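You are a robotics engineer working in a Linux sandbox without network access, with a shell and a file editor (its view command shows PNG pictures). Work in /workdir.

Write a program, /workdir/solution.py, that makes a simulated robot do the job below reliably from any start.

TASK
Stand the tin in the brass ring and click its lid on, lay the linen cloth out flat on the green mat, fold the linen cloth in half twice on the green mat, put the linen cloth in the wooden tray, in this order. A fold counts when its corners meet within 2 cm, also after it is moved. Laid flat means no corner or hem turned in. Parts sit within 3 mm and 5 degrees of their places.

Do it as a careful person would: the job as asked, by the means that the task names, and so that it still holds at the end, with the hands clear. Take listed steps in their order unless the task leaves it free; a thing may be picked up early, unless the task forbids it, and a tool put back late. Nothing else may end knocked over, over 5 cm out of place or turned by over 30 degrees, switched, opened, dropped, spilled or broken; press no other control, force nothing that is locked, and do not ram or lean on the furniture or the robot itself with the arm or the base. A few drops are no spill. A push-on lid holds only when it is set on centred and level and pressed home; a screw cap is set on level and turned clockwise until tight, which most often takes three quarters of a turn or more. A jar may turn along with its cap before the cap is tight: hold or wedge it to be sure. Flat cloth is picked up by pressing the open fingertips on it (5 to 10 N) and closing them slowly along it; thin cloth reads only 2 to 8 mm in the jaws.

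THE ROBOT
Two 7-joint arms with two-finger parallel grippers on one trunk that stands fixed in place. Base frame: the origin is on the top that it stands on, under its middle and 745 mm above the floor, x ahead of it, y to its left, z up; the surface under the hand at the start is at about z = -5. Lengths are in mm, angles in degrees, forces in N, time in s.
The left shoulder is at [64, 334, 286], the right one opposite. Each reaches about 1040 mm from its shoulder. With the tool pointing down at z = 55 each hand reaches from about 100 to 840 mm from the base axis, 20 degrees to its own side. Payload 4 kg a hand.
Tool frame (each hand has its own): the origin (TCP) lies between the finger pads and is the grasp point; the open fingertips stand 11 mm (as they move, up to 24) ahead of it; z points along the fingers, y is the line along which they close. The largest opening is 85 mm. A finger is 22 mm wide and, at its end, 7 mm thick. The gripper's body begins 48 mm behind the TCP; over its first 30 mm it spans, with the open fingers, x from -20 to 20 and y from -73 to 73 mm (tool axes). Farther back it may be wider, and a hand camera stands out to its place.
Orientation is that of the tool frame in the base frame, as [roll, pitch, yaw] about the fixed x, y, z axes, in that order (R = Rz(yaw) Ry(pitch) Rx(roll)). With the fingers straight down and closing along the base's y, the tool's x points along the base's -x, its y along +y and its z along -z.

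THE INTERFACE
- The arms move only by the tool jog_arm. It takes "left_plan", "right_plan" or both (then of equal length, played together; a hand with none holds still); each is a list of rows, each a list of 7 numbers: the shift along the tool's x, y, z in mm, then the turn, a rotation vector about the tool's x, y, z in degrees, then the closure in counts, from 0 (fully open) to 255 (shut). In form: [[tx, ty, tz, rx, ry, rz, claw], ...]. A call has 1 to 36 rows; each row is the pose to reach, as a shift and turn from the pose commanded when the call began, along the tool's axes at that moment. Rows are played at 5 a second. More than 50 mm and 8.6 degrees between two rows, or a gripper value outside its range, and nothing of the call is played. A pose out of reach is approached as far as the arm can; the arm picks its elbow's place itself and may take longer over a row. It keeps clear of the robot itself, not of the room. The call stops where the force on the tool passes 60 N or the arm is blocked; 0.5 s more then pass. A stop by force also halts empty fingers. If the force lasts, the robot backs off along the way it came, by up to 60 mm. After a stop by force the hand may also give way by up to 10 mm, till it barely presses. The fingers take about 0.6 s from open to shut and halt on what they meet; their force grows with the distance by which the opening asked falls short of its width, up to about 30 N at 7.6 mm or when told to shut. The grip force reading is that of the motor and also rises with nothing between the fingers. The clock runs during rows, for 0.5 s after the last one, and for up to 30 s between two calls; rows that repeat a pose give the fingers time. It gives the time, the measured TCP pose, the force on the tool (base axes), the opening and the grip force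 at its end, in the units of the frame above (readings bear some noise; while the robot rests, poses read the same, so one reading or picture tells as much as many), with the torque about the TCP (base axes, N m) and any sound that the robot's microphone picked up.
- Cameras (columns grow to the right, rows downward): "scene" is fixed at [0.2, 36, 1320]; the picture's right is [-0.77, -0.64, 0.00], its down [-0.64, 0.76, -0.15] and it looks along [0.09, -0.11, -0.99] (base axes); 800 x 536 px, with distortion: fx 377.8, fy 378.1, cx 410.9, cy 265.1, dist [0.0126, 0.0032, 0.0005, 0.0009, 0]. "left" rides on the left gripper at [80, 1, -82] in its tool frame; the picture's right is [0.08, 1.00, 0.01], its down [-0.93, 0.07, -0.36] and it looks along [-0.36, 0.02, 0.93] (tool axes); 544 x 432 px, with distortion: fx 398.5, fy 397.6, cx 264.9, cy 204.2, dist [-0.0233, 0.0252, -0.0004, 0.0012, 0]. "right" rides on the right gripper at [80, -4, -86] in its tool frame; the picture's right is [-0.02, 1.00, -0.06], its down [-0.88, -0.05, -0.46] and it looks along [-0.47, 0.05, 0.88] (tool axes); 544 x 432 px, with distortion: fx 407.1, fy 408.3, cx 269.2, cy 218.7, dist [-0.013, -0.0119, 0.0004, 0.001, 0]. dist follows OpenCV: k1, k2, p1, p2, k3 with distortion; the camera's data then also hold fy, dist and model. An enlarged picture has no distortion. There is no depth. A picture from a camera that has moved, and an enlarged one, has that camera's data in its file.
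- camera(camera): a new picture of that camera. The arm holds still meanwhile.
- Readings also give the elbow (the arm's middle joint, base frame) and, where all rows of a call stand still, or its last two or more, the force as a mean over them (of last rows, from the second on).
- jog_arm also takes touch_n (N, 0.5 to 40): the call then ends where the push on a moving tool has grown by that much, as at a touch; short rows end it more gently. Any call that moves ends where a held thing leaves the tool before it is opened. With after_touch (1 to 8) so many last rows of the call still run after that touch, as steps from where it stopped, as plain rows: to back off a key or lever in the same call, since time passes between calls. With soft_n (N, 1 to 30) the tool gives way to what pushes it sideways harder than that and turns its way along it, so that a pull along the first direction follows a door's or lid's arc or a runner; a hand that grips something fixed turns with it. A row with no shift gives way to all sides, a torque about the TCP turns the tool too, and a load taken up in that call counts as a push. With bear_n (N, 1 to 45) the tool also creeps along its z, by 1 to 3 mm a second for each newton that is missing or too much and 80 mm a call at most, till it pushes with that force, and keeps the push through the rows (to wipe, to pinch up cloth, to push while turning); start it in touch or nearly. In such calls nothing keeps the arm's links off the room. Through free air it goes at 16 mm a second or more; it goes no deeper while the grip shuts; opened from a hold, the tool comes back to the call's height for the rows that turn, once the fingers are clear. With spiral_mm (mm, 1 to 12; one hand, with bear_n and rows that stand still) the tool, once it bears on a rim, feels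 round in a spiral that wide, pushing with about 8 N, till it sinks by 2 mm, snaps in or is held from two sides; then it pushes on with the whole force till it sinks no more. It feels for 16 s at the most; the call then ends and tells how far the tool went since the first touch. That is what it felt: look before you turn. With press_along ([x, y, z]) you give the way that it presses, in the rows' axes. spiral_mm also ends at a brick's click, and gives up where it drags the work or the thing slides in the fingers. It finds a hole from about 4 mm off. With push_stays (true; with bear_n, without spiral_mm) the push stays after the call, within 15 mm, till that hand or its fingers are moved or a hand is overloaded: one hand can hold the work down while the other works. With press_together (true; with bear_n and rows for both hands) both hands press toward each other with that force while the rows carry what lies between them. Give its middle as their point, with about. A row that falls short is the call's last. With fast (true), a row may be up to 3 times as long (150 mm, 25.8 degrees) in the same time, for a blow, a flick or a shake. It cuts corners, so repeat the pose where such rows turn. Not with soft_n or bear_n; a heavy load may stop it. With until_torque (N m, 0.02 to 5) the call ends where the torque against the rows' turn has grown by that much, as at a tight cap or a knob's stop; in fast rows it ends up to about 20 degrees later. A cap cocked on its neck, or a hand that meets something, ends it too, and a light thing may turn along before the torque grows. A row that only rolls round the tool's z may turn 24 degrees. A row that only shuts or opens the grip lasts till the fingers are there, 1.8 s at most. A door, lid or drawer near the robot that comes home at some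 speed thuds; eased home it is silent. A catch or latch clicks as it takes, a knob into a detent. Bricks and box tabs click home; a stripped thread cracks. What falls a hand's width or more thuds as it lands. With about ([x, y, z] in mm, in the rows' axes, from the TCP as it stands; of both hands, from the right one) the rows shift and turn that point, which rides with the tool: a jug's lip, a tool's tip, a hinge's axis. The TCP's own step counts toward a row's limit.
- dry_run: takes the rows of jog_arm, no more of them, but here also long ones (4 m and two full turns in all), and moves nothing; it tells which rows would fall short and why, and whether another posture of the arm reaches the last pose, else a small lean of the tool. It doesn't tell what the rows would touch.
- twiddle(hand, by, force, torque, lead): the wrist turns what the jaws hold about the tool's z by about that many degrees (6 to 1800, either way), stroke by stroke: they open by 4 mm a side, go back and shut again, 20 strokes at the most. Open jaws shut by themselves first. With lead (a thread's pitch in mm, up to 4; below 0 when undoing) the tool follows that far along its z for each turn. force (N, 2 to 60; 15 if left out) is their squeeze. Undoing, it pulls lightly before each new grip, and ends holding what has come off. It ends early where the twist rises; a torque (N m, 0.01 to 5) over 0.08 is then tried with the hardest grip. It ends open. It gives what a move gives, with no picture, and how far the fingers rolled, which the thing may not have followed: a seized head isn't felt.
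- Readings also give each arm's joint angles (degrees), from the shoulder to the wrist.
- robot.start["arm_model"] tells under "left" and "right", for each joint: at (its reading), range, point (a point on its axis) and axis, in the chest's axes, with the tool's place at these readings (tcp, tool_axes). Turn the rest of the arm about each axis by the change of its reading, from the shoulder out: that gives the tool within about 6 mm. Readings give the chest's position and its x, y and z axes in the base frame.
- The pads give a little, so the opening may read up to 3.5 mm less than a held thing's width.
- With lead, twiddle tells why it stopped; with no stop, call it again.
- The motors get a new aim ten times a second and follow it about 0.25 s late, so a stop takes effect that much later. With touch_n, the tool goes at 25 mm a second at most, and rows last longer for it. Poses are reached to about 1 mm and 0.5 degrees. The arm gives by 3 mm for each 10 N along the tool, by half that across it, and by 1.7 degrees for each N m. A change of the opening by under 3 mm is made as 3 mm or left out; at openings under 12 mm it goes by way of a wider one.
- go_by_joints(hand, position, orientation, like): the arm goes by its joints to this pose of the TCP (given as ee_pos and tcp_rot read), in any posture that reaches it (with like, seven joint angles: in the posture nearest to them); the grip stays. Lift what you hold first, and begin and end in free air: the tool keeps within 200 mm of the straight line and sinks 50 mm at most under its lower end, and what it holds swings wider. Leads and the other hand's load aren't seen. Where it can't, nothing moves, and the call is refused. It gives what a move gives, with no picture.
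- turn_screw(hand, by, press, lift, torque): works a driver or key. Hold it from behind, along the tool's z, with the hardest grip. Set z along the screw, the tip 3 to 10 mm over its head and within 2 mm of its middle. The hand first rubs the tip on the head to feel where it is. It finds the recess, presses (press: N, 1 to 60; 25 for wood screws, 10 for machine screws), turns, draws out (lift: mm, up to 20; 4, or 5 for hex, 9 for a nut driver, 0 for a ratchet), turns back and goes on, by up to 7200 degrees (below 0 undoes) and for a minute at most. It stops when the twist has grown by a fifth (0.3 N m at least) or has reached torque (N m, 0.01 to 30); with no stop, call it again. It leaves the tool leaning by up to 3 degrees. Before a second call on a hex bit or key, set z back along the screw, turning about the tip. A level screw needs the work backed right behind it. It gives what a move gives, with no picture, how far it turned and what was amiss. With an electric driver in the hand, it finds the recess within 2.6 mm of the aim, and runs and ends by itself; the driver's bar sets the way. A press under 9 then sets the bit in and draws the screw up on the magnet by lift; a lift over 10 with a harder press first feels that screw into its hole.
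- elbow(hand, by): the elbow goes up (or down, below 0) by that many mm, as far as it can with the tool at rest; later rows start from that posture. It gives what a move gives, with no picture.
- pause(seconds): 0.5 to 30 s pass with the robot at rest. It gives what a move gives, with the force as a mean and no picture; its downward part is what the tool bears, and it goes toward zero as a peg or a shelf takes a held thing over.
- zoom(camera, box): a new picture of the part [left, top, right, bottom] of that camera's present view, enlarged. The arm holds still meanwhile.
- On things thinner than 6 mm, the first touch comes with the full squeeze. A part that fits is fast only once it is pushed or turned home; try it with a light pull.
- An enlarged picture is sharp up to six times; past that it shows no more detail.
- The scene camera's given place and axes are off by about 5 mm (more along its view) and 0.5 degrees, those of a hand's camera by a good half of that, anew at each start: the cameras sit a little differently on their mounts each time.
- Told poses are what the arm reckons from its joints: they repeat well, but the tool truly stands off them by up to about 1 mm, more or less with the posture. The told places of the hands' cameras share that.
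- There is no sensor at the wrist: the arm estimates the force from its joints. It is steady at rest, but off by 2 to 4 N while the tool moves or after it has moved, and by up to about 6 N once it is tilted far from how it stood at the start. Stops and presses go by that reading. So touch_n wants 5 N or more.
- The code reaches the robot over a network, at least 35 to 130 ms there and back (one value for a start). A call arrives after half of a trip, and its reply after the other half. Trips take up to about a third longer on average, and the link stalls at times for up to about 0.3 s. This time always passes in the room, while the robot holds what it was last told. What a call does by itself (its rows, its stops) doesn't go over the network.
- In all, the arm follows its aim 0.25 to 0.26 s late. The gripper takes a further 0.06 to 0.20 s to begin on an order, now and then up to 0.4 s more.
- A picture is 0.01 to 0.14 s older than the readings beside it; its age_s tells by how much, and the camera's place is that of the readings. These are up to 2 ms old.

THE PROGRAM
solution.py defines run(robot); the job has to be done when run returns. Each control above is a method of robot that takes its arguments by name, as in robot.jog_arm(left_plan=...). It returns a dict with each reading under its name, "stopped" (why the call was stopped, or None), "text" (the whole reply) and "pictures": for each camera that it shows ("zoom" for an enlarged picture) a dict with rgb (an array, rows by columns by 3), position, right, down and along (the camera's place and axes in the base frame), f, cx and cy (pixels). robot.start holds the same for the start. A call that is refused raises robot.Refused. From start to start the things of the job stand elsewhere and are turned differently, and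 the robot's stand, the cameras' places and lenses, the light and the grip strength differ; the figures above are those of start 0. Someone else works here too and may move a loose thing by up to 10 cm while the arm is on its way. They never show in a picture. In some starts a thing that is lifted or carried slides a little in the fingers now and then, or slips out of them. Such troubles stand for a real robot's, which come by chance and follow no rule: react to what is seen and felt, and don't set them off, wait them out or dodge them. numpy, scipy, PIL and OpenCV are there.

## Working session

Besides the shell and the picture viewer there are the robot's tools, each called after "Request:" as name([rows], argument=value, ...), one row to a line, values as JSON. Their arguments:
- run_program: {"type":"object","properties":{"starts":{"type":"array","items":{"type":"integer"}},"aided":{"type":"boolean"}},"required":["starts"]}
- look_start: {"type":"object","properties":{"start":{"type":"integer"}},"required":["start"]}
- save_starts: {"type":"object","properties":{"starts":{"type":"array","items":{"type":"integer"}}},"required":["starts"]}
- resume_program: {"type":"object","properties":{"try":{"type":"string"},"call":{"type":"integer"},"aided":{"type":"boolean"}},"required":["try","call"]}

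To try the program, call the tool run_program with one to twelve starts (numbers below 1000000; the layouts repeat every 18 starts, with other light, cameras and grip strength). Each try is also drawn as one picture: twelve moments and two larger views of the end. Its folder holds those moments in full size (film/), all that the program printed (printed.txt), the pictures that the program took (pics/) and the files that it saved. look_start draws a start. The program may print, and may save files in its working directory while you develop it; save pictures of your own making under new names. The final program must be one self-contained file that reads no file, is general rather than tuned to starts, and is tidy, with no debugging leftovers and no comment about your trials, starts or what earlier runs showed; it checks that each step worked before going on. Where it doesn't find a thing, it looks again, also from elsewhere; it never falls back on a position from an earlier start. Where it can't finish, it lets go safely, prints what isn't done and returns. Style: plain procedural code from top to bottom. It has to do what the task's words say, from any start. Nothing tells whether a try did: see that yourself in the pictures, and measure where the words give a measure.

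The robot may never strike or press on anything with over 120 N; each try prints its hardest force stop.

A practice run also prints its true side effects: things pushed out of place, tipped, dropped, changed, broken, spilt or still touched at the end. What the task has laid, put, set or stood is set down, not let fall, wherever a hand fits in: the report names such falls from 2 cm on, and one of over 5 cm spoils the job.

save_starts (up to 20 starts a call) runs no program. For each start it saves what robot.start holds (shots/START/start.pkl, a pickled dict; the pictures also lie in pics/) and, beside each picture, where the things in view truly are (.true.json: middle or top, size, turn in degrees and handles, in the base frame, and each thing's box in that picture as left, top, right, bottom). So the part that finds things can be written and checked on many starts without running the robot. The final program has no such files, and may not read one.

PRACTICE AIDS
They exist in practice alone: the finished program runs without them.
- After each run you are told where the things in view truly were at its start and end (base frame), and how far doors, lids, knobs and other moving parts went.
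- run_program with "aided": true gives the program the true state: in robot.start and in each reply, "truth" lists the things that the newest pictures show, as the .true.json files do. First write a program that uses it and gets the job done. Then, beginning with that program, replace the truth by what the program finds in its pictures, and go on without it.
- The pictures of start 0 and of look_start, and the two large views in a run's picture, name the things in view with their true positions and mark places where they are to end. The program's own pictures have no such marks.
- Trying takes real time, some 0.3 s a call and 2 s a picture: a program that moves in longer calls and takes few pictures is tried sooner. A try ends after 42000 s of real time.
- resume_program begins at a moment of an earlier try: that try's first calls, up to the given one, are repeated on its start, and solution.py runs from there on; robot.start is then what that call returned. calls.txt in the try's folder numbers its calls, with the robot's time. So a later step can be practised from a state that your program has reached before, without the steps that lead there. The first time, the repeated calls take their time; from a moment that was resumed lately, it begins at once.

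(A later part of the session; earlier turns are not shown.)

```bash
cd /workdir && cp -r src src_063 && wc -l src/*.py && cat src/a_core.py src/b_vision.py
```

```text
  270 src/a_core.py
  262 src/b_vision.py
  259 src/c_tin.py
  169 src/d_clothsee.py
  476 src/e_cloth.py
  289 src/f_fold.py
   55 src/y_run.py
   73 src/z_dev.py
 1853 total
"""Stand the tin in the ring and click its lid on, spread the cloth, fold it twice and lay it in the tray.

A pose is an array [x, y, z, yaw, lean x, lean y, claw] in the base frame. The lean is the way and the
angle by which the fingers point off the vertical; the jaws close across the direction of the yaw.
On the table, `u` runs along the mat away from the tray and `v` across it toward its free front edge.
"""
from contextlib import suppress
from itertools import permutations, product

import cv2
import numpy as np
from scipy import ndimage
from scipy.optimize import least_squares
from scipy.spatial.transform import Rotation

HANDS = ('left', 'right')
FOOT = {'left': np.array([60., 330.]), 'right': np.array([60., -330.])}
SHOULDER_Z, UPPER_ARM, FOREARM, WRIST_TO_TCP = 286., 421., 314.5, 309.5

S = {}  # what is known at present about the robot and the table


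class GiveUp(Exception):
    """A step could not be brought to its end."""


class Mishap(Exception):
    """The cloth slipped or came to lie badly, so that the work on it has to begin again."""


# ---------------------------------------------------------------- geometry

def length(v):
    return float(np.linalg.norm(v))


def unit(v):
    return np.asarray(v, float) / (length(v) + 1e-12)


def heading(v):
    return float(np.degrees(np.arctan2(v[1], v[0])))


def way(angle):
    return np.stack([np.cos(np.radians(angle)), np.sin(np.radians(angle))], -1)


def wrap(angle, period=360.):
    return (angle + period / 2) % period - period / 2


def cross(a, b):
    return a[..., 0] * b[..., 1] - a[..., 1] * b[..., 0]


def lifted(xy, z):
    xy = np.asarray(xy, float)
    return np.concatenate([xy, np.full(xy.shape[:-1] + (1,), z)], -1)


def spot(along, out):
    """The point that lies `along` the mat and `out` beyond its front edge."""
    return S['u'] * along + S['v'] * (S['front'] + out)


def tool_axes(q):
    turn = Rotation.from_rotvec([q[5], -q[4], 0], degrees=True) * Rotation.from_euler('z', q[3], degrees=True)
    return turn.as_matrix() @ np.diag([-1., 1., -1.])


def yaw_and_lean(axes):
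    z = axes[:, 2]
    lean = unit(z[:2]) * np.degrees(np.arctan2(length(z[:2]), -z[2]))
    upright = Rotation.from_rotvec([lean[1], -lean[0], 0], degrees=True).as_matrix().T @ axes
    return heading(-upright[:, 0]), lean


def claw(opening):
    return float(np.clip((85 - opening) * 3, 0, 255))


def tip_ahead(opening):
    """How far the fingertips stand ahead of the TCP."""
    return float(np.interp(opening, [0, 20, 35, 50, 70, 85], [23.9, 23.7, 22.6, 20.6, 16.3, 11]))


def tip_pose(xy, height, yaw, opening, lean=(0, 0)):
    """The pose with the fingertips round xy and their lowest edge at this height over the mat."""
    q = np.array([0, 0, 0, yaw, *lean, claw(opening)], float)
    axes = tool_axes(q)
    z = S['z0'] + height + 11 * abs(axes[2, 0]) + (opening / 2 + 7) * abs(axes[2, 1])
    q[:3] = lifted(xy, z) - axes[:, 2] * tip_ahead(opening)
    return q


def tip_place(q):
    return (q[:3] + tool_axes(q)[:, 2] * tip_ahead(85 - q[6] / 3))[:2]


def wrist(q):
    return q[:3] - WRIST_TO_TCP * tool_axes(q)[:, 2]


def middle_yaw(hand, xy):
    """The yaw at which the last joint is in the middle of its range."""
    return heading(np.asarray(xy[:2]) - FOOT[hand]) + 180


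def posture(hand, q):
    """The joint angles for a pose with the elbow straight up, or None if it is out of reach."""
    w = wrist(q) - lifted(FOOT[hand], SHOULDER_Z)
    a, b, d = UPPER_ARM, FOREARM, length(w)
    if not a - b < d < a + b:
        return None
    elbow = 180 - np.degrees(np.arccos((a * a + b * b - d * d) / (2 * a * b)))
    shoulder = np.degrees(np.arctan2(length(w[:2]), w[2]) - np.arccos((a * a + d * d - b * b) / (2 * a * d)))
    forearm = Rotation.from_euler('ZY', [heading(w), shoulder + elbow], degrees=True)
    rest = forearm.inv() * Rotation.from_matrix(tool_axes(q) @ np.diag([-1, -1, 1]))
    j5, j6, j7 = rest.as_euler('ZYZ', degrees=True)
    side = -1 if hand == 'left' else 1
    return np.array([side * heading(w), shoulder, 0, elbow, -side * j5, j6, -side * j7])


def in_reach(hand, q):
    j = posture(hand, q)
    return (j is not None and j[1] > -20 and 18 < j[3] < 142 and 8 < j[5] < 113 and abs(j[4]) < 150
            and abs(j[6]) < 168 and abs(q[3] - middle_yaw(hand, wrist(q))) < 185)


def hold_pose(hand, xy, height, yaw, opening=0, lean=(0, 0)):
    """Like tip_pose, leaning toward the arm's foot or away from it as far as the reach asks."""
    outward = unit(xy - FOOT[hand])
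    for slant in sorted(range(-25, 41), key=abs):
        q = tip_pose(xy, height, yaw, opening, lean + outward * slant)
        joints = posture(hand, q)
        if joints is not None and 24 < joints[3] < 140 and joints[5] < 111:
            break
    return q


def raised(hand, q, height=115):
    """A pose within reach that has the fingertips straight above those of q."""
    return hold_pose(hand, tip_place(q), height, q[3], 85 - q[6] / 3, q[4:6])


# ---------------------------------------------------------------- moving the arms

def pose(hand):
    """The measured pose, with the yaw unwound by the last joint and the claw as last ordered."""
    reply = S['reply']
    place = np.array(reply[hand + '_ee_pos'], float)
    axes = Rotation.from_euler('xyz', reply[hand + '_tcp_rot'], degrees=True).as_matrix()
    yaw, lean = yaw_and_lean(axes)
    joints = reply[hand + '_joint angles']
    wound = (joints[6] + wrap(joints[4]) * np.cos(np.radians(joints[5]))) * (1 if hand == 'left' else -1)
    guess = middle_yaw(hand, place - WRIST_TO_TCP * axes[:, 2]) - wound
    return np.array([*place, guess + wrap(yaw - guess), *lean, S['claw'][hand]])


def opening(hand):
    return S['reply'][hand + '_width']


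def changed(q, xy=None, height=None, rise=0, opening=None):
    """A copy of a pose, or of a hand's present pose, with some of its parts changed."""
    q = pose(q) if isinstance(q, str) else q.copy()
    if xy is not None:
        q[:2] = xy
    if height is not None:
        q[2] = S['z0'] + height
    if opening is not None:
        q[6] = claw(opening)
    q[2] += rise
    return q


def play(paths, **options):
    """Play a list of poses for one hand or both, a pose a row. Returns why it stopped early, or None."""
    count = max(map(len, paths.values()))
    begin = {hand: changed(hand, rise=-S['pressed'][hand]) for hand in paths}
    for first in range(0, count, 36):
        plans = {}
        for hand, path in paths.items():
            part = [path[min(k, len(path) - 1)] for k in range(first, min(count, first + 36))]
            back = tool_axes(begin[hand]).T
            plans[hand + '_plan'] = [
                np.r_[back @ (q - begin[hand])[:3],
                      Rotation.from_matrix(back @ tool_axes(q)).as_rotvec(degrees=True),
                      np.clip(q[6], 0, 255)].tolist() for q in part]
            begin[hand] = part[-1]
            S['claw'][hand] = part[-1][6]
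        S['reply'] = S['robot'].jog_arm(**plans, **options)
        log_reply()
        stopped = S['reply']['stopped']
        S['heard'] += str(S['reply'].get('heard', ''))
        for hand in paths:
            short = pose(hand)[2] - begin[hand][2]
            S['pressed'][hand] = short if .4 < short < 15 and not stopped and 'bear_n' not in options else 0
        if stopped:
            return stopped
    return None


def in_step(targets, step, turn):
    """Rows through the way points, such that the hands pass their way points together."""
    now = {hand: changed(hand, rise=-S['pressed'][hand]) for hand in targets[0]}
    paths = {hand: [] for hand in now}
    for target in targets:
        shifts = {hand: target[hand] - now[hand] for hand in now}
        rows = max(max(length(d[:3]) / step, (abs(d[3]) + length(d[4:6])) / turn) for d in shifts.values())
        rows = int(rows) + 1
        for hand in now:
            paths[hand] += [now[hand] + shifts[hand] * (k + 1) / rows for k in range(rows)]
        now = target
    return paths


def move(hand, *points, step=35, **options):
    return play(in_step([{hand: q} for q in points], step, 7), **options)


def carry(targets, step=30):
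    """Move through way points ({hand: pose} each) with rounded corners and gentle starts and stops."""
    paths = in_step(targets, step, 7)
    for hand, path in paths.items():
        padded = np.array([changed(hand, rise=-S['pressed'][hand])] * 4 + path + [path[-1]] * 4)
        paths[hand] = [padded[k:k + 5].mean(0) for k in range(len(padded) - 4)]
    if play(paths):
        raise Mishap('a move with the cloth was stopped')


def rise(hand):
    for _ in range(2):
        if pose(hand)[2] < S['z0'] + 115:
            move(hand, raised(hand, pose(hand)))


def jump(hand, q):
    """Take an empty hand through free air to a pose, in the arm's standard posture."""
    joints = posture(hand, q)
    if joints is None:
        raise GiveUp('a pose is out of the %s arm\'s reach' % hand)
    if abs(joints[4]) > 100:
        joints[4:] = wrap(joints[4] + 180), -joints[5], wrap(joints[6] + 180)
    rise(hand)
    angles = Rotation.from_matrix(tool_axes(q)).as_euler('xyz', degrees=True)
    try:
        S['reply'] = S['robot'].go_by_joints(hand=hand, position=q[:3].tolist(), orientation=angles.tolist(),
                                             like=joints.tolist())
        log_reply()
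    except S['robot'].Refused:
        log('   refused', hand, q.round(), sys.exc_info()[1])
        move(hand, q)
    if abs(S['claw'][hand] - q[6]) > 1:
        play({hand: [np.r_[pose(hand)[:6], q[6]]]})


def touch_down(hand, q, beyond=8, force=5):
    """Go down onto the pose, and a little beyond it, until something is felt."""
    return move(hand, changed(q, rise=-beyond), step=2, touch_n=force) is not None


def park(hand):
    xy = np.array([450., 400.]) if hand == 'left' else FOOT[hand] + way(heading(-S['u']) + 25) * 470
    middle = middle_yaw(hand, xy)
    if length(pose(hand)[:2] - xy) > 30:
        jump(hand, np.array([*xy, 230, np.clip(pose(hand)[3], middle - 90, middle + 90), 0, 0, 0]))


# ---------------------------------------------------------------- pictures

def reframed(picture, origin, axes):
    """The picture with its camera's place and axes carried out of the frame given."""
    turned = {key: axes @ picture[key] for key in ('right', 'down', 'along')}
    return dict(picture, position=origin + axes @ picture['position'], **turned)


def with_mount_error(shot, error):
    """A hand camera's picture, with the camera shifted and turned on its bracket."""
    axes = tool_axes(shot['pose'])
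    turn = Rotation.from_rotvec(axes @ error[3:], degrees=True).as_matrix()
    return reframed(shot, shot['position'] + axes @ error[:3] - turn @ shot['position'], turn)


def snap(hand='right'):
    """A new picture from a hand's camera."""
    reply = S['robot'].camera(camera=hand)
    shot = with_mount_error(dict(reply['pictures'][hand], pose=pose(hand)), S['mount error'] * (hand == 'right'))
    log_shot(shot, reply)
    return shot


def view_pose(xy, height, yaw):
    """A pose of the right hand whose camera looks at xy from about straight above, or None."""
    mount = S['mount']
    ray = unit(mount['along'] - .12 * mount['down'])
    q = np.array([0, 0, 0, yaw, 0, 0, 0.])
    aim = tool_axes(q) @ ray
    upright = -unit(aim[:2]) * np.degrees(np.arccos(-aim[2]))
    for slant in (0, 4, -4, 8, -8, 12, -12, 16, -16, 20, -20, 25, -25, 30):
        q[4:6] = upright + unit(xy - FOOT['right']) * slant
        aim = tool_axes(q) @ ray
        q[:3] = lifted(xy, S['z0']) + aim * height / aim[2] - tool_axes(q) @ mount['position']
        if in_reach('right', q):
            return q
    return None


def look_at(xy, height, turn=0):
    """Take the right hand's camera over xy, its picture's top toward the mat's front, and take a picture."""
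    for extra in (0, -20, 20, -45, 45, -90):
        q = view_pose(xy, height, heading(-S['v']) % 360 + turn + extra)
        if q is not None:
            if length((pose('right') - q)[:6]) > 3 or S['claw']['right']:
                jump('right', q)
            return snap()
    raise GiveUp('the camera cannot be taken to where it has to look')


def project(picture, points):
    d = np.asarray(points, float) - picture['position']
    depth = np.maximum(d @ picture['along'], 1)
    x, y = d @ picture['right'] / depth, d @ picture['down'] / depth
    if picture.get('dist') is not None:
        k1, k2, p1, p2, k3 = picture['dist']
        r = np.minimum(x * x + y * y, 3)
        grown = 1 + k1 * r + k2 * r * r + k3 * r ** 3
        x, y = x * grown + 2 * p1 * x * y + p2 * (r + 2 * x * x), y * grown + p1 * (r + 2 * y * y) + 2 * p2 * x * y
    return np.stack([picture['cx'] + picture['f'] * x, picture['cy'] + picture.get('fy', picture['f']) * y], -1)


def sample(picture, xy, z):
    """The logarithm of the colours at a 2D array of points on a level plane, and which of them are in view."""
    pixels = np.float32(project(picture, lifted(xy, z)))
    seen = ((pixels > 1) & (pixels < np.array(picture['rgb'].shape[1::-1]) - 2)).all(-1)
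    rgb = cv2.remap(np.float32(picture['rgb']), pixels, None, cv2.INTER_LINEAR, borderMode=cv2.BORDER_REPLICATE)
    return np.log(rgb + 8), seen


def shadow(picture, points, z):
    """Where points appear on the level plane z."""
    eye, points = np.asarray(picture['position']), np.asarray(points, float)
    return (eye + (points - eye) * ((eye[2] - z) / np.maximum(eye[2] - points[..., 2], 20))[..., None])[..., :2]


def covered(view, points):
    """The cells of a plan view inside the convex hull of these points."""
    cells = np.clip((np.asarray(points) - view['grid'][0, 0]) / view['step'], -9000, 9000)
    mask = np.zeros(view['seen'].shape, np.uint8)
    return cv2.fillConvexPoly(mask, cv2.convexHull(np.int32(np.round(cells))), 1) > 0


def cells(view, points):
    ij = np.int32(np.round((np.asarray(points) - view['grid'][0, 0]) / view['step']))
    ij = np.clip(ij, 0, len(view['grid']) - 1)
    return ij[..., 1], ij[..., 0]


def plan_view(picture, middle, half, z, step=1):
    """The picture redrawn as seen from straight above, with its own hand's fingers counted as not seen."""
    ticks = np.arange(-half, half + 1, step, dtype=float)
    grid = np.stack(np.meshgrid(ticks, ticks), -1) + middle
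    colour, seen = sample(picture, grid, z)
    view = dict(picture=picture, grid=grid, step=step, z=z, colour=blur(colour, .8), seen=seen)
    if 'pose' in picture:
        q = picture['pose']
        for side in (-1, 1):
            finger = np.array([[x, side * y, d] for x in (-15, 15) for y in (39, 66) for d in (-50, 14)])
            view['seen'] &= ~covered(view, shadow(picture, q[:3] + finger @ tool_axes(q).T, z))
    return view


def blur(image, sigma):
    return cv2.GaussianBlur(np.float32(image), (0, 0), sigma)


def grown(mask, by):
    """The mask widened by so many cells, or narrowed if that is below zero."""
    if by < 0:
        return ~grown(~mask, -by)
    return cv2.distanceTransform(np.uint8(~mask), cv2.DIST_L2, 5) <= by


def largest(mask):
    count, labels, stats, _ = cv2.connectedComponentsWithStats(np.uint8(mask))
    return labels == 1 + np.argmax(stats[1:, cv2.CC_STAT_AREA]) if count > 1 else mask


def outline(view, mask):
    """The outline of a mask, anticlockwise, with a point at every step."""
    points = max(cv2.findContours(np.uint8(mask), cv2.RETR_EXTERNAL, cv2.CHAIN_APPROX_NONE)[0], key=len)[:, 0]
    if cv2.contourArea(points, True) < 0:
        points = points[::-1]
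    points = ndimage.gaussian_filter1d(np.float64(points), 1.2, axis=0, mode='wrap')
    points = np.vstack([points, points[:1]])
    run = np.r_[0, np.cumsum(np.linalg.norm(np.diff(points, axis=0), axis=1))]
    even = np.stack([np.interp(np.arange(run[-1]), run, points[:, k]) for k in (0, 1)], -1)
    return view['grid'][0, 0] + even * view['step']


def fit_rectangle(points, angles, slack):
    """The rectangle whose sides run through most outline points: (middle, angle, size, share of points on it)."""
    middle, best = (points.min(0) + points.max(0)) / 2, None
    for angle in angles:
        sides, share = [], 0
        for normal in way(angle + np.array([0, 180, 90, 270])):
            reach = (points - middle) @ normal
            votes = ndimage.gaussian_filter1d(np.float64(np.bincount(np.int32(reach[reach > 10] + .5))), slack,
                                              mode='constant')
            sides.append(np.argmax(votes))
            share += votes.max() * 2.5 * slack / len(points)
        if best is None or share > best[3]:
            shift = way(angle) * (sides[0] - sides[1]) / 2 + way(angle + 90) * (sides[2] - sides[3]) / 2
            best = middle + shift, angle, np.array([sides[0] + sides[1], sides[2] + sides[3]], float), share
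    return best


def corners_of(middle, angle, size):
    halves = np.array([[1, 1], [-1, 1], [-1, -1], [1, -1]]) * size / 2
    return middle + halves @ way(np.array([angle, angle + 90]))


# ---------------------------------------------------------------- the mat, the tray and the round things

GREEN = np.float32([-.65, 1, -.35])

MAT_SIZE = np.array([960, 680])
TRAY_FLOOR, TRAY_RIM, TRAY_WALL = 6, 24, 6.5

# For each round thing: the usual height of its top over the mat and the mix of colours in which it stands out.
ROUND = {'ring': (18, [-1, 2, 0]), 'tin': (36, [0, 1, 0]), 'lid': (18, [1, -1.7, .7]), 'lid on the tin': (40, [1, -1.7, .7])}


def find_round(name, picture):
    """Where a round thing appears at its usual height: (xy, radius), or None."""
    height, mix = ROUND[name]
    z = S['z0'] + height
    middle = shadow(picture, picture['position'] + picture['along'] * 100, z)
    view = plan_view(picture, middle, int(min(.9 * (picture['position'][2] - z), 380)), z, 1.5)
    image = view['colour'] @ np.float32(mix)

    def around(radius):
        return np.array([np.roll(image, -np.int32(np.round(d[::-1] * radius / 1.5)), (0, 1))
                         for d in way(np.arange(0, 360, 22.5))])

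    best = 0
    inside = grown(view['seen'], -20)
    for radius in (27, 29.5, 32, 34.5) if name == 'ring' else (24.5, 27, 29.5):
        if name == 'ring':
            steps = around(radius) - np.maximum(around(radius - 6), around(radius + 6))
        else:
            steps = (np.minimum(around(radius - 5), around(radius - 9) + .2)
                     - np.maximum(around(radius + 5), around(radius + 13)))
        score = np.sort(steps, 0)[2:7].mean(0) * inside
        if score.max() > best:
            best, xy, found = score.max(), view['grid'][np.unravel_index(score.argmax(), score.shape)], radius
    log('    round', name, round(float(best), 2))
    return fit_circle(name, picture, xy, found) if best > .18 else None


def fit_circle(name, picture, xy, radius):
    """Fit the ring's bright top, the tin's rim or the circle that is printed on the lid."""
    rays = way(np.arange(0, 360, 5.))
    share, sigma, order = {'ring': (1, 25, 2), 'tin': (1, 7, 1)}.get(name, (.85, 7, 2))
    radius *= share
    for span in (4, .8):
        radii = radius + np.arange(-18, 18, .1)
        colour, _ = sample(picture, xy + rays[:, None] * radii[:, None], S['z0'] + ROUND[name][0])
        profile = colour @ ROUND['ring'][1] if name == 'ring' else colour[..., 1]
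        answer = -ndimage.gaussian_filter1d(profile - profile.mean(), sigma, axis=1, order=order, truncate=5)
        answer = np.sqrt(np.maximum(answer, 0))
        ticks = np.linspace(-span, span, 17)
        trials = np.stack(np.meshgrid(ticks, ticks, ticks), -1).reshape(-1, 3)
        columns = np.int32(180.5 + 10 * (trials[:, :2] @ rays.T + trials[:, 2:]))
        best = trials[answer[np.arange(len(rays)), columns].sum(1).argmax()]
        xy, radius = xy + best[:2], radius + best[2]
    return xy, radius / share


def find_mat(picture, share):
    """The direction of the green mat's long sides and the points of the mat that are in view, or None."""
    view = plan_view(picture, np.array([150., -50.]), 900, S['z0'], 3)
    green = view['colour'][..., 1] - view['colour'][..., 0]
    near = view['seen'] & (np.linalg.norm(view['grid'] - [150, -50], axis=-1) < 200)
    mat, rest = np.percentile(green[near], 60), np.percentile(green[view['seen']], 45)
    glaring = view['colour'][..., 0] > np.log(252)
    mask = grown(grown(view['seen'] & ~glaring & (green > rest + share * (mat - rest)), -4), 4)
    mask &= largest(grown(mask, 12))
    if mat - rest < .08 or mask.sum() * view['step'] ** 2 < 150000:
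        return None
    angle = fit_rectangle(outline(view, grown(grown(mask, 20), -20)), np.arange(0, 90, .5), 4)[1]
    points = view['grid'][mask]
    angle = max(angle, angle + 90, key=lambda a: np.std(points @ way(a)))
    size = np.ptp(np.percentile(points @ way(np.array([angle, angle + 90])).T, [.3, 99.7], axis=0), axis=0)
    return (angle, points) if np.abs(size / MAT_SIZE - .98).max() < .07 else None


def find_mat_edge(picture, point, outward):
    """The exact line of one of the mat's edges near a guess: a point on it and its outward direction."""
    along, out = np.arange(-260, 261, 4.)[:, None, None], np.arange(-45, 46.)
    best = -1
    for angle in heading(outward) + np.arange(-2, 2.1, .25):
        colour, seen = sample(picture, point + along * way(angle + 90) + out[:, None] * way(angle), S['z0'])
        drop = -ndimage.gaussian_filter1d(colour[..., 1] - colour[..., 0], 1.5, axis=1, order=1)
        drop = (np.clip(drop, -.1, .1) * seen).sum(0)
        if drop.max() > best:
            best, line = drop.max(), (point + out[drop.argmax()] * way(angle), way(angle))
    return line


def find_tray(picture, ring):
    """The rectangle of the tray's rim: the patch of wood in which the ring stands."""
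    view = plan_view(picture, ring, 340, S['z0'] + TRAY_RIM)
    tint = view['colour'] @ np.float32([[1, 0], [-1, 1], [0, -1]])
    away = np.linalg.norm(view['grid'] - ring, axis=-1)
    wood = np.median(tint[(away > 40) & (away < 60)], axis=0)
    mask = view['seen'] & (np.linalg.norm((tint - wood) * [1, .6], axis=-1) < .16)
    mask |= view['seen'] & (tint[..., 0] > wood[0])
    mask = largest(grown(grown(ndimage.binary_fill_holes(grown(mask, 2) | (away < 38)), -52), 50))
    if mask.sum() < 30000:
        return None
    middle, angle, size, share = fit_rectangle(outline(view, mask), np.arange(0, 90, .5), 1.5)
    if size[0] < size[1]:
        angle, size = angle + 90, size[::-1]
    if way(angle) @ (middle - ring) < 0:
        angle += 180
    log('    tray', middle.round(), angle, size, round(share, 2), round(size[0] / 2 - way(angle) @ (middle - ring)))
    ring_to_end = size[0] / 2 - way(angle) @ (middle - ring)
    return (middle, angle, size) if 30 < ring_to_end < 56 and 1.2 < size[0] / size[1] < 1.42 else None
```

```bash
cd /workdir && cat src/c_tin.py
```

```text
# ---------------------------------------------------------------- getting to know the table

def survey_mat():
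    """Find the mat with the scene camera and feel for its height."""
    park('left')
    for aside in (0, 25, -25):
        picture = S['robot'].camera(camera='scene')['pictures']['scene']
        found = find_mat(picture, .6) or find_mat(picture, .8) or find_mat(picture, .4)
        if found:
            break
        jump('right', np.array([*FOOT['right'] + way(aside) * 460, 300, 180 + aside, 0, 0, 0]))
    else:
        raise GiveUp('the green mat was not found')
    angle, points = found
    S['v'] = way(wrap(angle + 90, 180))
    S['u'] = way(heading(S['v']) + 90)
    S['back'], S['front'] = np.percentile(points @ S['v'], [.3, 99.7])
    S['end'], S['far end'] = np.percentile(points @ S['u'], [.3, 99.7])
    bare = spot(S['end'] + 300, -200)
    q = tip_pose(bare, 0, middle_yaw('right', bare), 0)
    jump('right', changed(q, height=150))
    move('right', changed(q, rise=40), changed(q, rise=22), step=25)
    if not touch_down('right', q, beyond=25):
        raise GiveUp('the mat was not felt')
    S['z0'] = pose('right')[2] - tip_ahead(0)
    log('mat', heading(S['u']), S['front'], S['end'], S['z0'])


def search(name, guesses):
    """Look for a round thing at the places given, and then all over the table's reachable part."""
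    elsewhere = [spot(S['end'] + along, out) for along in (-50, 250, -250) for out in (-130, -380)]
    for xy in list(guesses) + elsewhere:
        found = find_round(name, look_at(xy, 420))
        if found is not None:
            return found[0]
    raise GiveUp('the %s was not found' % name)


def locate(name, guess):
    """The middle and the radius of a round thing, measured from close above it."""
    for _ in range(4):
        found = find_round(name, look_at(guess, 230))
        if found is not None and length(found[0] - guess) < 15:
            log('  at', name, *found); log_truth('wax tin', 'tin lid')
            return found
        guess = search(name, [guess]) if found is None else found[0]
    raise GiveUp('the %s could not be made out' % name)


def calibrate_camera():
    """Find how the right hand's camera sits on its bracket from views of the ring and the lid from several sides."""
    for _ in range(3):
        ring = search('ring', [])
        sights = []
        for height, turn, aside in ((520, 0, 80), (230, 0, 60), (230, -90, 0), (230, -180, 60), (420, -180, 80)):
            shot = look_at(ring + S['u'] * aside, height, turn)
            sights += [(shot, k, found[0]) for k, name in enumerate(('ring', 'lid'))
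                       if (found := find_round(name, shot)) is not None]
        z = S['z0'] + ROUND['ring'][0]
        start = [np.median([xy for _, k, xy in sights if k == n] or [ring], axis=0) for n in (0, 1)]
        sights = [(shot, k, xy) for shot, k, xy in sights if length(xy - start[k]) < 25]

        def misfit(x):
            places = x[6:].reshape(2, 3)
            off = [(project(with_mount_error(shot, x[:6]), places[k]) - project(shot, lifted(xy, z)))
                   * (shot['position'][2] - z) / shot['f'] / .5 for shot, k, xy in sights]
            return np.concatenate([*off, x[:3] / 3, x[3:6] / .3, (places[:, 2] - z) / 2])

        fit = least_squares(misfit, np.r_[np.zeros(6), lifted(start, z).ravel()], loss='soft_l1')
        fit = least_squares(misfit, fit.x, loss='cauchy', f_scale=2)
        log('calibration', len(sights), fit.x[:6].round(2).tolist(), fit.x[6:], fit.fun[:-8] / 2)
        if len(sights) >= 5 and np.percentile(np.abs(fit.fun), 90) < 4:
            S['mount error'] = fit.x[:6]
            break
    S['ring'] = ring


def survey_tray(mark):
    """Measure the tray and its large bay, going by the round thing that marks the ring's place."""
    for height, turn in ((420, 0), (460, -30), (380, -90), (420, 30), (500, 0)):
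        shot = look_at(S['ring'] + S['u'] * 105, height, turn)
        ring = find_round(mark, shot)
        tray = None if ring is None else find_tray(shot, ring[0])
        if tray is not None:
            middle, angle, size = tray
            small_bay = 2 * (size[0] / 2 - way(angle) @ (middle - ring[0])) - TRAY_WALL
            S['ring'], S['tray'] = ring[0], tray
            S['bay'] = middle + way(angle) * small_bay / 2, angle, size - [small_bay, 0] - 2 * TRAY_WALL
            log('bay', *S['bay'], truth('wooden tray', 'top'))
            return
        S['ring'] = search(mark, [S['ring']])
    raise GiveUp('the tray was not found')


def survey_edges():
    """Measure the mat's front edge and its end with the hand camera."""
    tray_end = (corners_of(*S['tray']) @ S['u']).max()
    edge, end = spot(tray_end + 200, 0), spot(S['end'], -450)
    edge, S['v'] = find_mat_edge(look_at(edge - S['v'] * 120, 480), edge, S['v'])
    S['u'] = way(heading(S['v']) + 90)
    end = find_mat_edge(look_at(end + S['v'] * 90, 480), end, -S['u'])[0]
    S['front'], S['end'] = edge @ S['v'], end @ S['u']
    log('mat', heading(S['u']), S['front'], S['end'], S['z0'])


def feel_table_edge():
    """Feel with the left hand how far the table reaches beyond the mat."""
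    q = hold_pose('left', spot(S['work'], 62), -12, heading(S['u']) + 90)
    jump('left', changed(q, height=135))
    move('left', q)
    felt = move('left', changed(q, q[:2] - S['v'] * 70), step=2, touch_n=5)
    edge = tip_place(pose('left')) @ S['v'] - 11
    move('left', q, changed(q, height=135))
    if not felt:
        raise GiveUp('the table\'s edge was not felt')
    log('NOTE edge %.0f' % (edge - S['front']))
    if edge < S['front'] + 5:
        S['front'] = edge - 11
    S['table edge'] = edge - S['front']


# ---------------------------------------------------------------- the tin and its lid

def tray_walls():
    """Points along the tray's walls and its divider."""
    points = []
    for box in (corners_of(*S['tray']), corners_of(*S['bay'])):
        points += [np.linspace(a, b, 60) for a, b in zip(box, np.roll(box, 1, 0))]
    return np.concatenate(points)


def plan_transfer(xy, radius, obstacles):
    """Poses to take a round thing and to hold it level over the ring, with room for the fingers at both."""
    gap = 2 * radius + 16
    options = []
    for tilt in range(-24, 25, 2):
        for end_yaw in S['tray'][1] + 180 * np.arange(-2, 3):
            ends = [tip_pose(S['ring'], height, end_yaw, 2 * radius, way(end_yaw) * tilt) for height in (15, 130)]
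            if not all(in_reach('right', q) and posture('right', q)[3] > 28 for q in ends):
                continue
            for turn in range(-90, 91, 10):
                yaw = end_yaw + turn
                if not all(in_reach('right', tip_pose(xy, height, yaw, gap, way(yaw) * tilt)) for height in (0, 130)):
                    continue
                off = np.abs((obstacles - xy) @ way(np.array([yaw, yaw + 90])).T) - [11, gap / 2 + 12]
                room = off.max(1).min()
                options.append((abs(tilt) + abs(turn) / 10 + 3 * max(6 - room, 0) + abs(end_yaw - 180) / 60,
                                yaw, end_yaw, tilt))
    if not options:
        raise GiveUp('the ring is out of reach')
    return (gap, *min(options)[1:])


def press(force, **options):
    q = pose('right')
    play({'right': [q] * 8}, bear_n=force, press_along=(tool_axes(q).T @ [0, 0, -1]).tolist(), **options)


def pick_round(name, xy, radius, plan, grip_height, floor):
    """Grip a round thing so high above its foot; where `floor` is None, feel for what it stands on."""
    gap, yaw, _, tilt = plan
    down = tip_pose(xy, floor or 0, yaw, gap, way(yaw) * tilt)
    jump('right', changed(down, rise=115, opening=85))
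    move('right', changed(down, rise=55, opening=85))
    still = find_round(name, snap())
    if still is None or length(still[0] - xy) > 7:
        log('moved', still)
        return False
    if move('right', changed(down, rise=42), changed(down, rise=13), step=5, touch_n=12):
        return False
    if floor is None:
        touch_down('right', down)
        floor = pose('right')[2] - down[2]
    grip = tip_pose(xy, floor + grip_height, yaw, 2 * radius, way(yaw) * tilt)
    play({'right': [changed(grip, opening=w) for w in (gap, gap, 2 * radius + 6, 2 * radius, 2 * radius - 12)]})
    log_hand('gripped %.1f' % floor, 'right')
    return abs(opening('right') - 2 * radius) < 7


def seat_round(radius, plan, grip_height, seat):
    """Carry the held thing to the ring and set it down there. True if it went down to its seat."""
    _, _, yaw, tilt = plan
    home = changed(tip_pose(S['ring'], seat + grip_height, yaw, 2 * radius, way(yaw) * tilt), opening=2 * radius - 12)
    over = changed(home, rise=max(TRAY_RIM + 8 - seat, 16))
    up = changed('right', rise=over[2] - pose('right')[2])
    if move('right', up, up, over, over, changed(home, rise=16), step=20):
        return False
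    touch_down('right', home)
    log_hand('touched %.1f' % (pose('right')[2] - home[2]), 'right')
    if pose('right')[2] - home[2] > 4 and abs(opening('right') - 2 * radius) < 7:
        press(8, spiral_mm=7)
        log_hand('seated %.1f' % (pose('right')[2] - home[2]), 'right')
        S['ring'] = S['ring'] + (pose('right') - home)[:2]
    return pose('right')[2] - home[2] < 4 and abs(opening('right') - 2 * radius) < 7


def take_to_ring(name, xy, radius, obstacles, grip_height, seat):
    """Take a round thing to its seat in the ring. One that is there already is lifted and seated anew."""
    plan = plan_transfer(xy, radius, obstacles)
    log('take', name, *plan)
    floor = seat if length(xy - S['ring']) < 20 else None
    seated = pick_round(name, xy, radius, plan, grip_height, floor) and seat_round(radius, plan, grip_height, seat)
    if S['claw']['right'] > claw(plan[0]) + 1:
        play({'right': [changed('right', opening=w) for w in (2 * radius + 4, plan[0], plan[0])]})
    return seated


def stand_tin_in_ring():
    xy, radius = locate('tin', search('tin', [S['tray'][0]]))
    for attempt in range(8):
        if length(xy - S['ring']) > 60:
            if attempt:
                survey_tray('ring')
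            S['ring'] = locate('ring', S['ring'])[0]
        lid = search('lid', [S['tray'][0]])
        obstacles = np.vstack([tray_walls(), lid + way(np.arange(0, 360, 10)) * (radius + 2)])
        seated = take_to_ring('tin', xy, radius, obstacles, 15, TRAY_FLOOR)
        xy = locate('tin', S['ring'] if seated else xy)[0]
        if seated and length(xy - S['ring']) < 7:
            return
    raise GiveUp('the tin would not go into the ring')


def locate_lid(guess):
    """The lid as (name, middle, radius); the name tells whether it lies on the tin."""
    xy = search('lid', [guess])
    name = 'lid on the tin' if length(xy - S['ring']) < 20 else 'lid'
    return (name, *locate(name, xy))


def press_lid_home(xy, radius, seat):
    """Press on the lid's middle with the shut fingertips, harder and harder. True once it clicks."""
    _, _, yaw, tilt = plan_transfer(xy, radius, tray_walls())
    top = tip_pose(xy, seat + 11, yaw, 0, way(yaw) * tilt)
    jump('right', changed(top, rise=80))
    move('right', changed(top, rise=18))
    touch_down('right', top)
    for force in (15, 30, 45):
        press(force)
        log_hand('pressed %.1f' % (pose('right')[2] - top[2]), 'right')
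        if 'snap' in S['heard']:
            return True
    return False


def click_lid_on():
    S['heard'] = ''
    name, xy, radius = locate_lid(S['tray'][0])
    seat = TRAY_FLOOR + .79 * radius
    for attempt in range(8):
        if attempt and length(xy - S['ring']) > 60 and length(locate('tin', S['ring'])[0] - S['ring']) > 7:
            survey_tray('tin')
        seated = take_to_ring(name, xy, radius, tray_walls(), 1.5, seat)
        name, xy, _ = locate_lid(S['ring'])
        if seated and name == 'lid on the tin' and press_lid_home(xy, radius, seat):
            return
    raise GiveUp('the lid would not click on')
```

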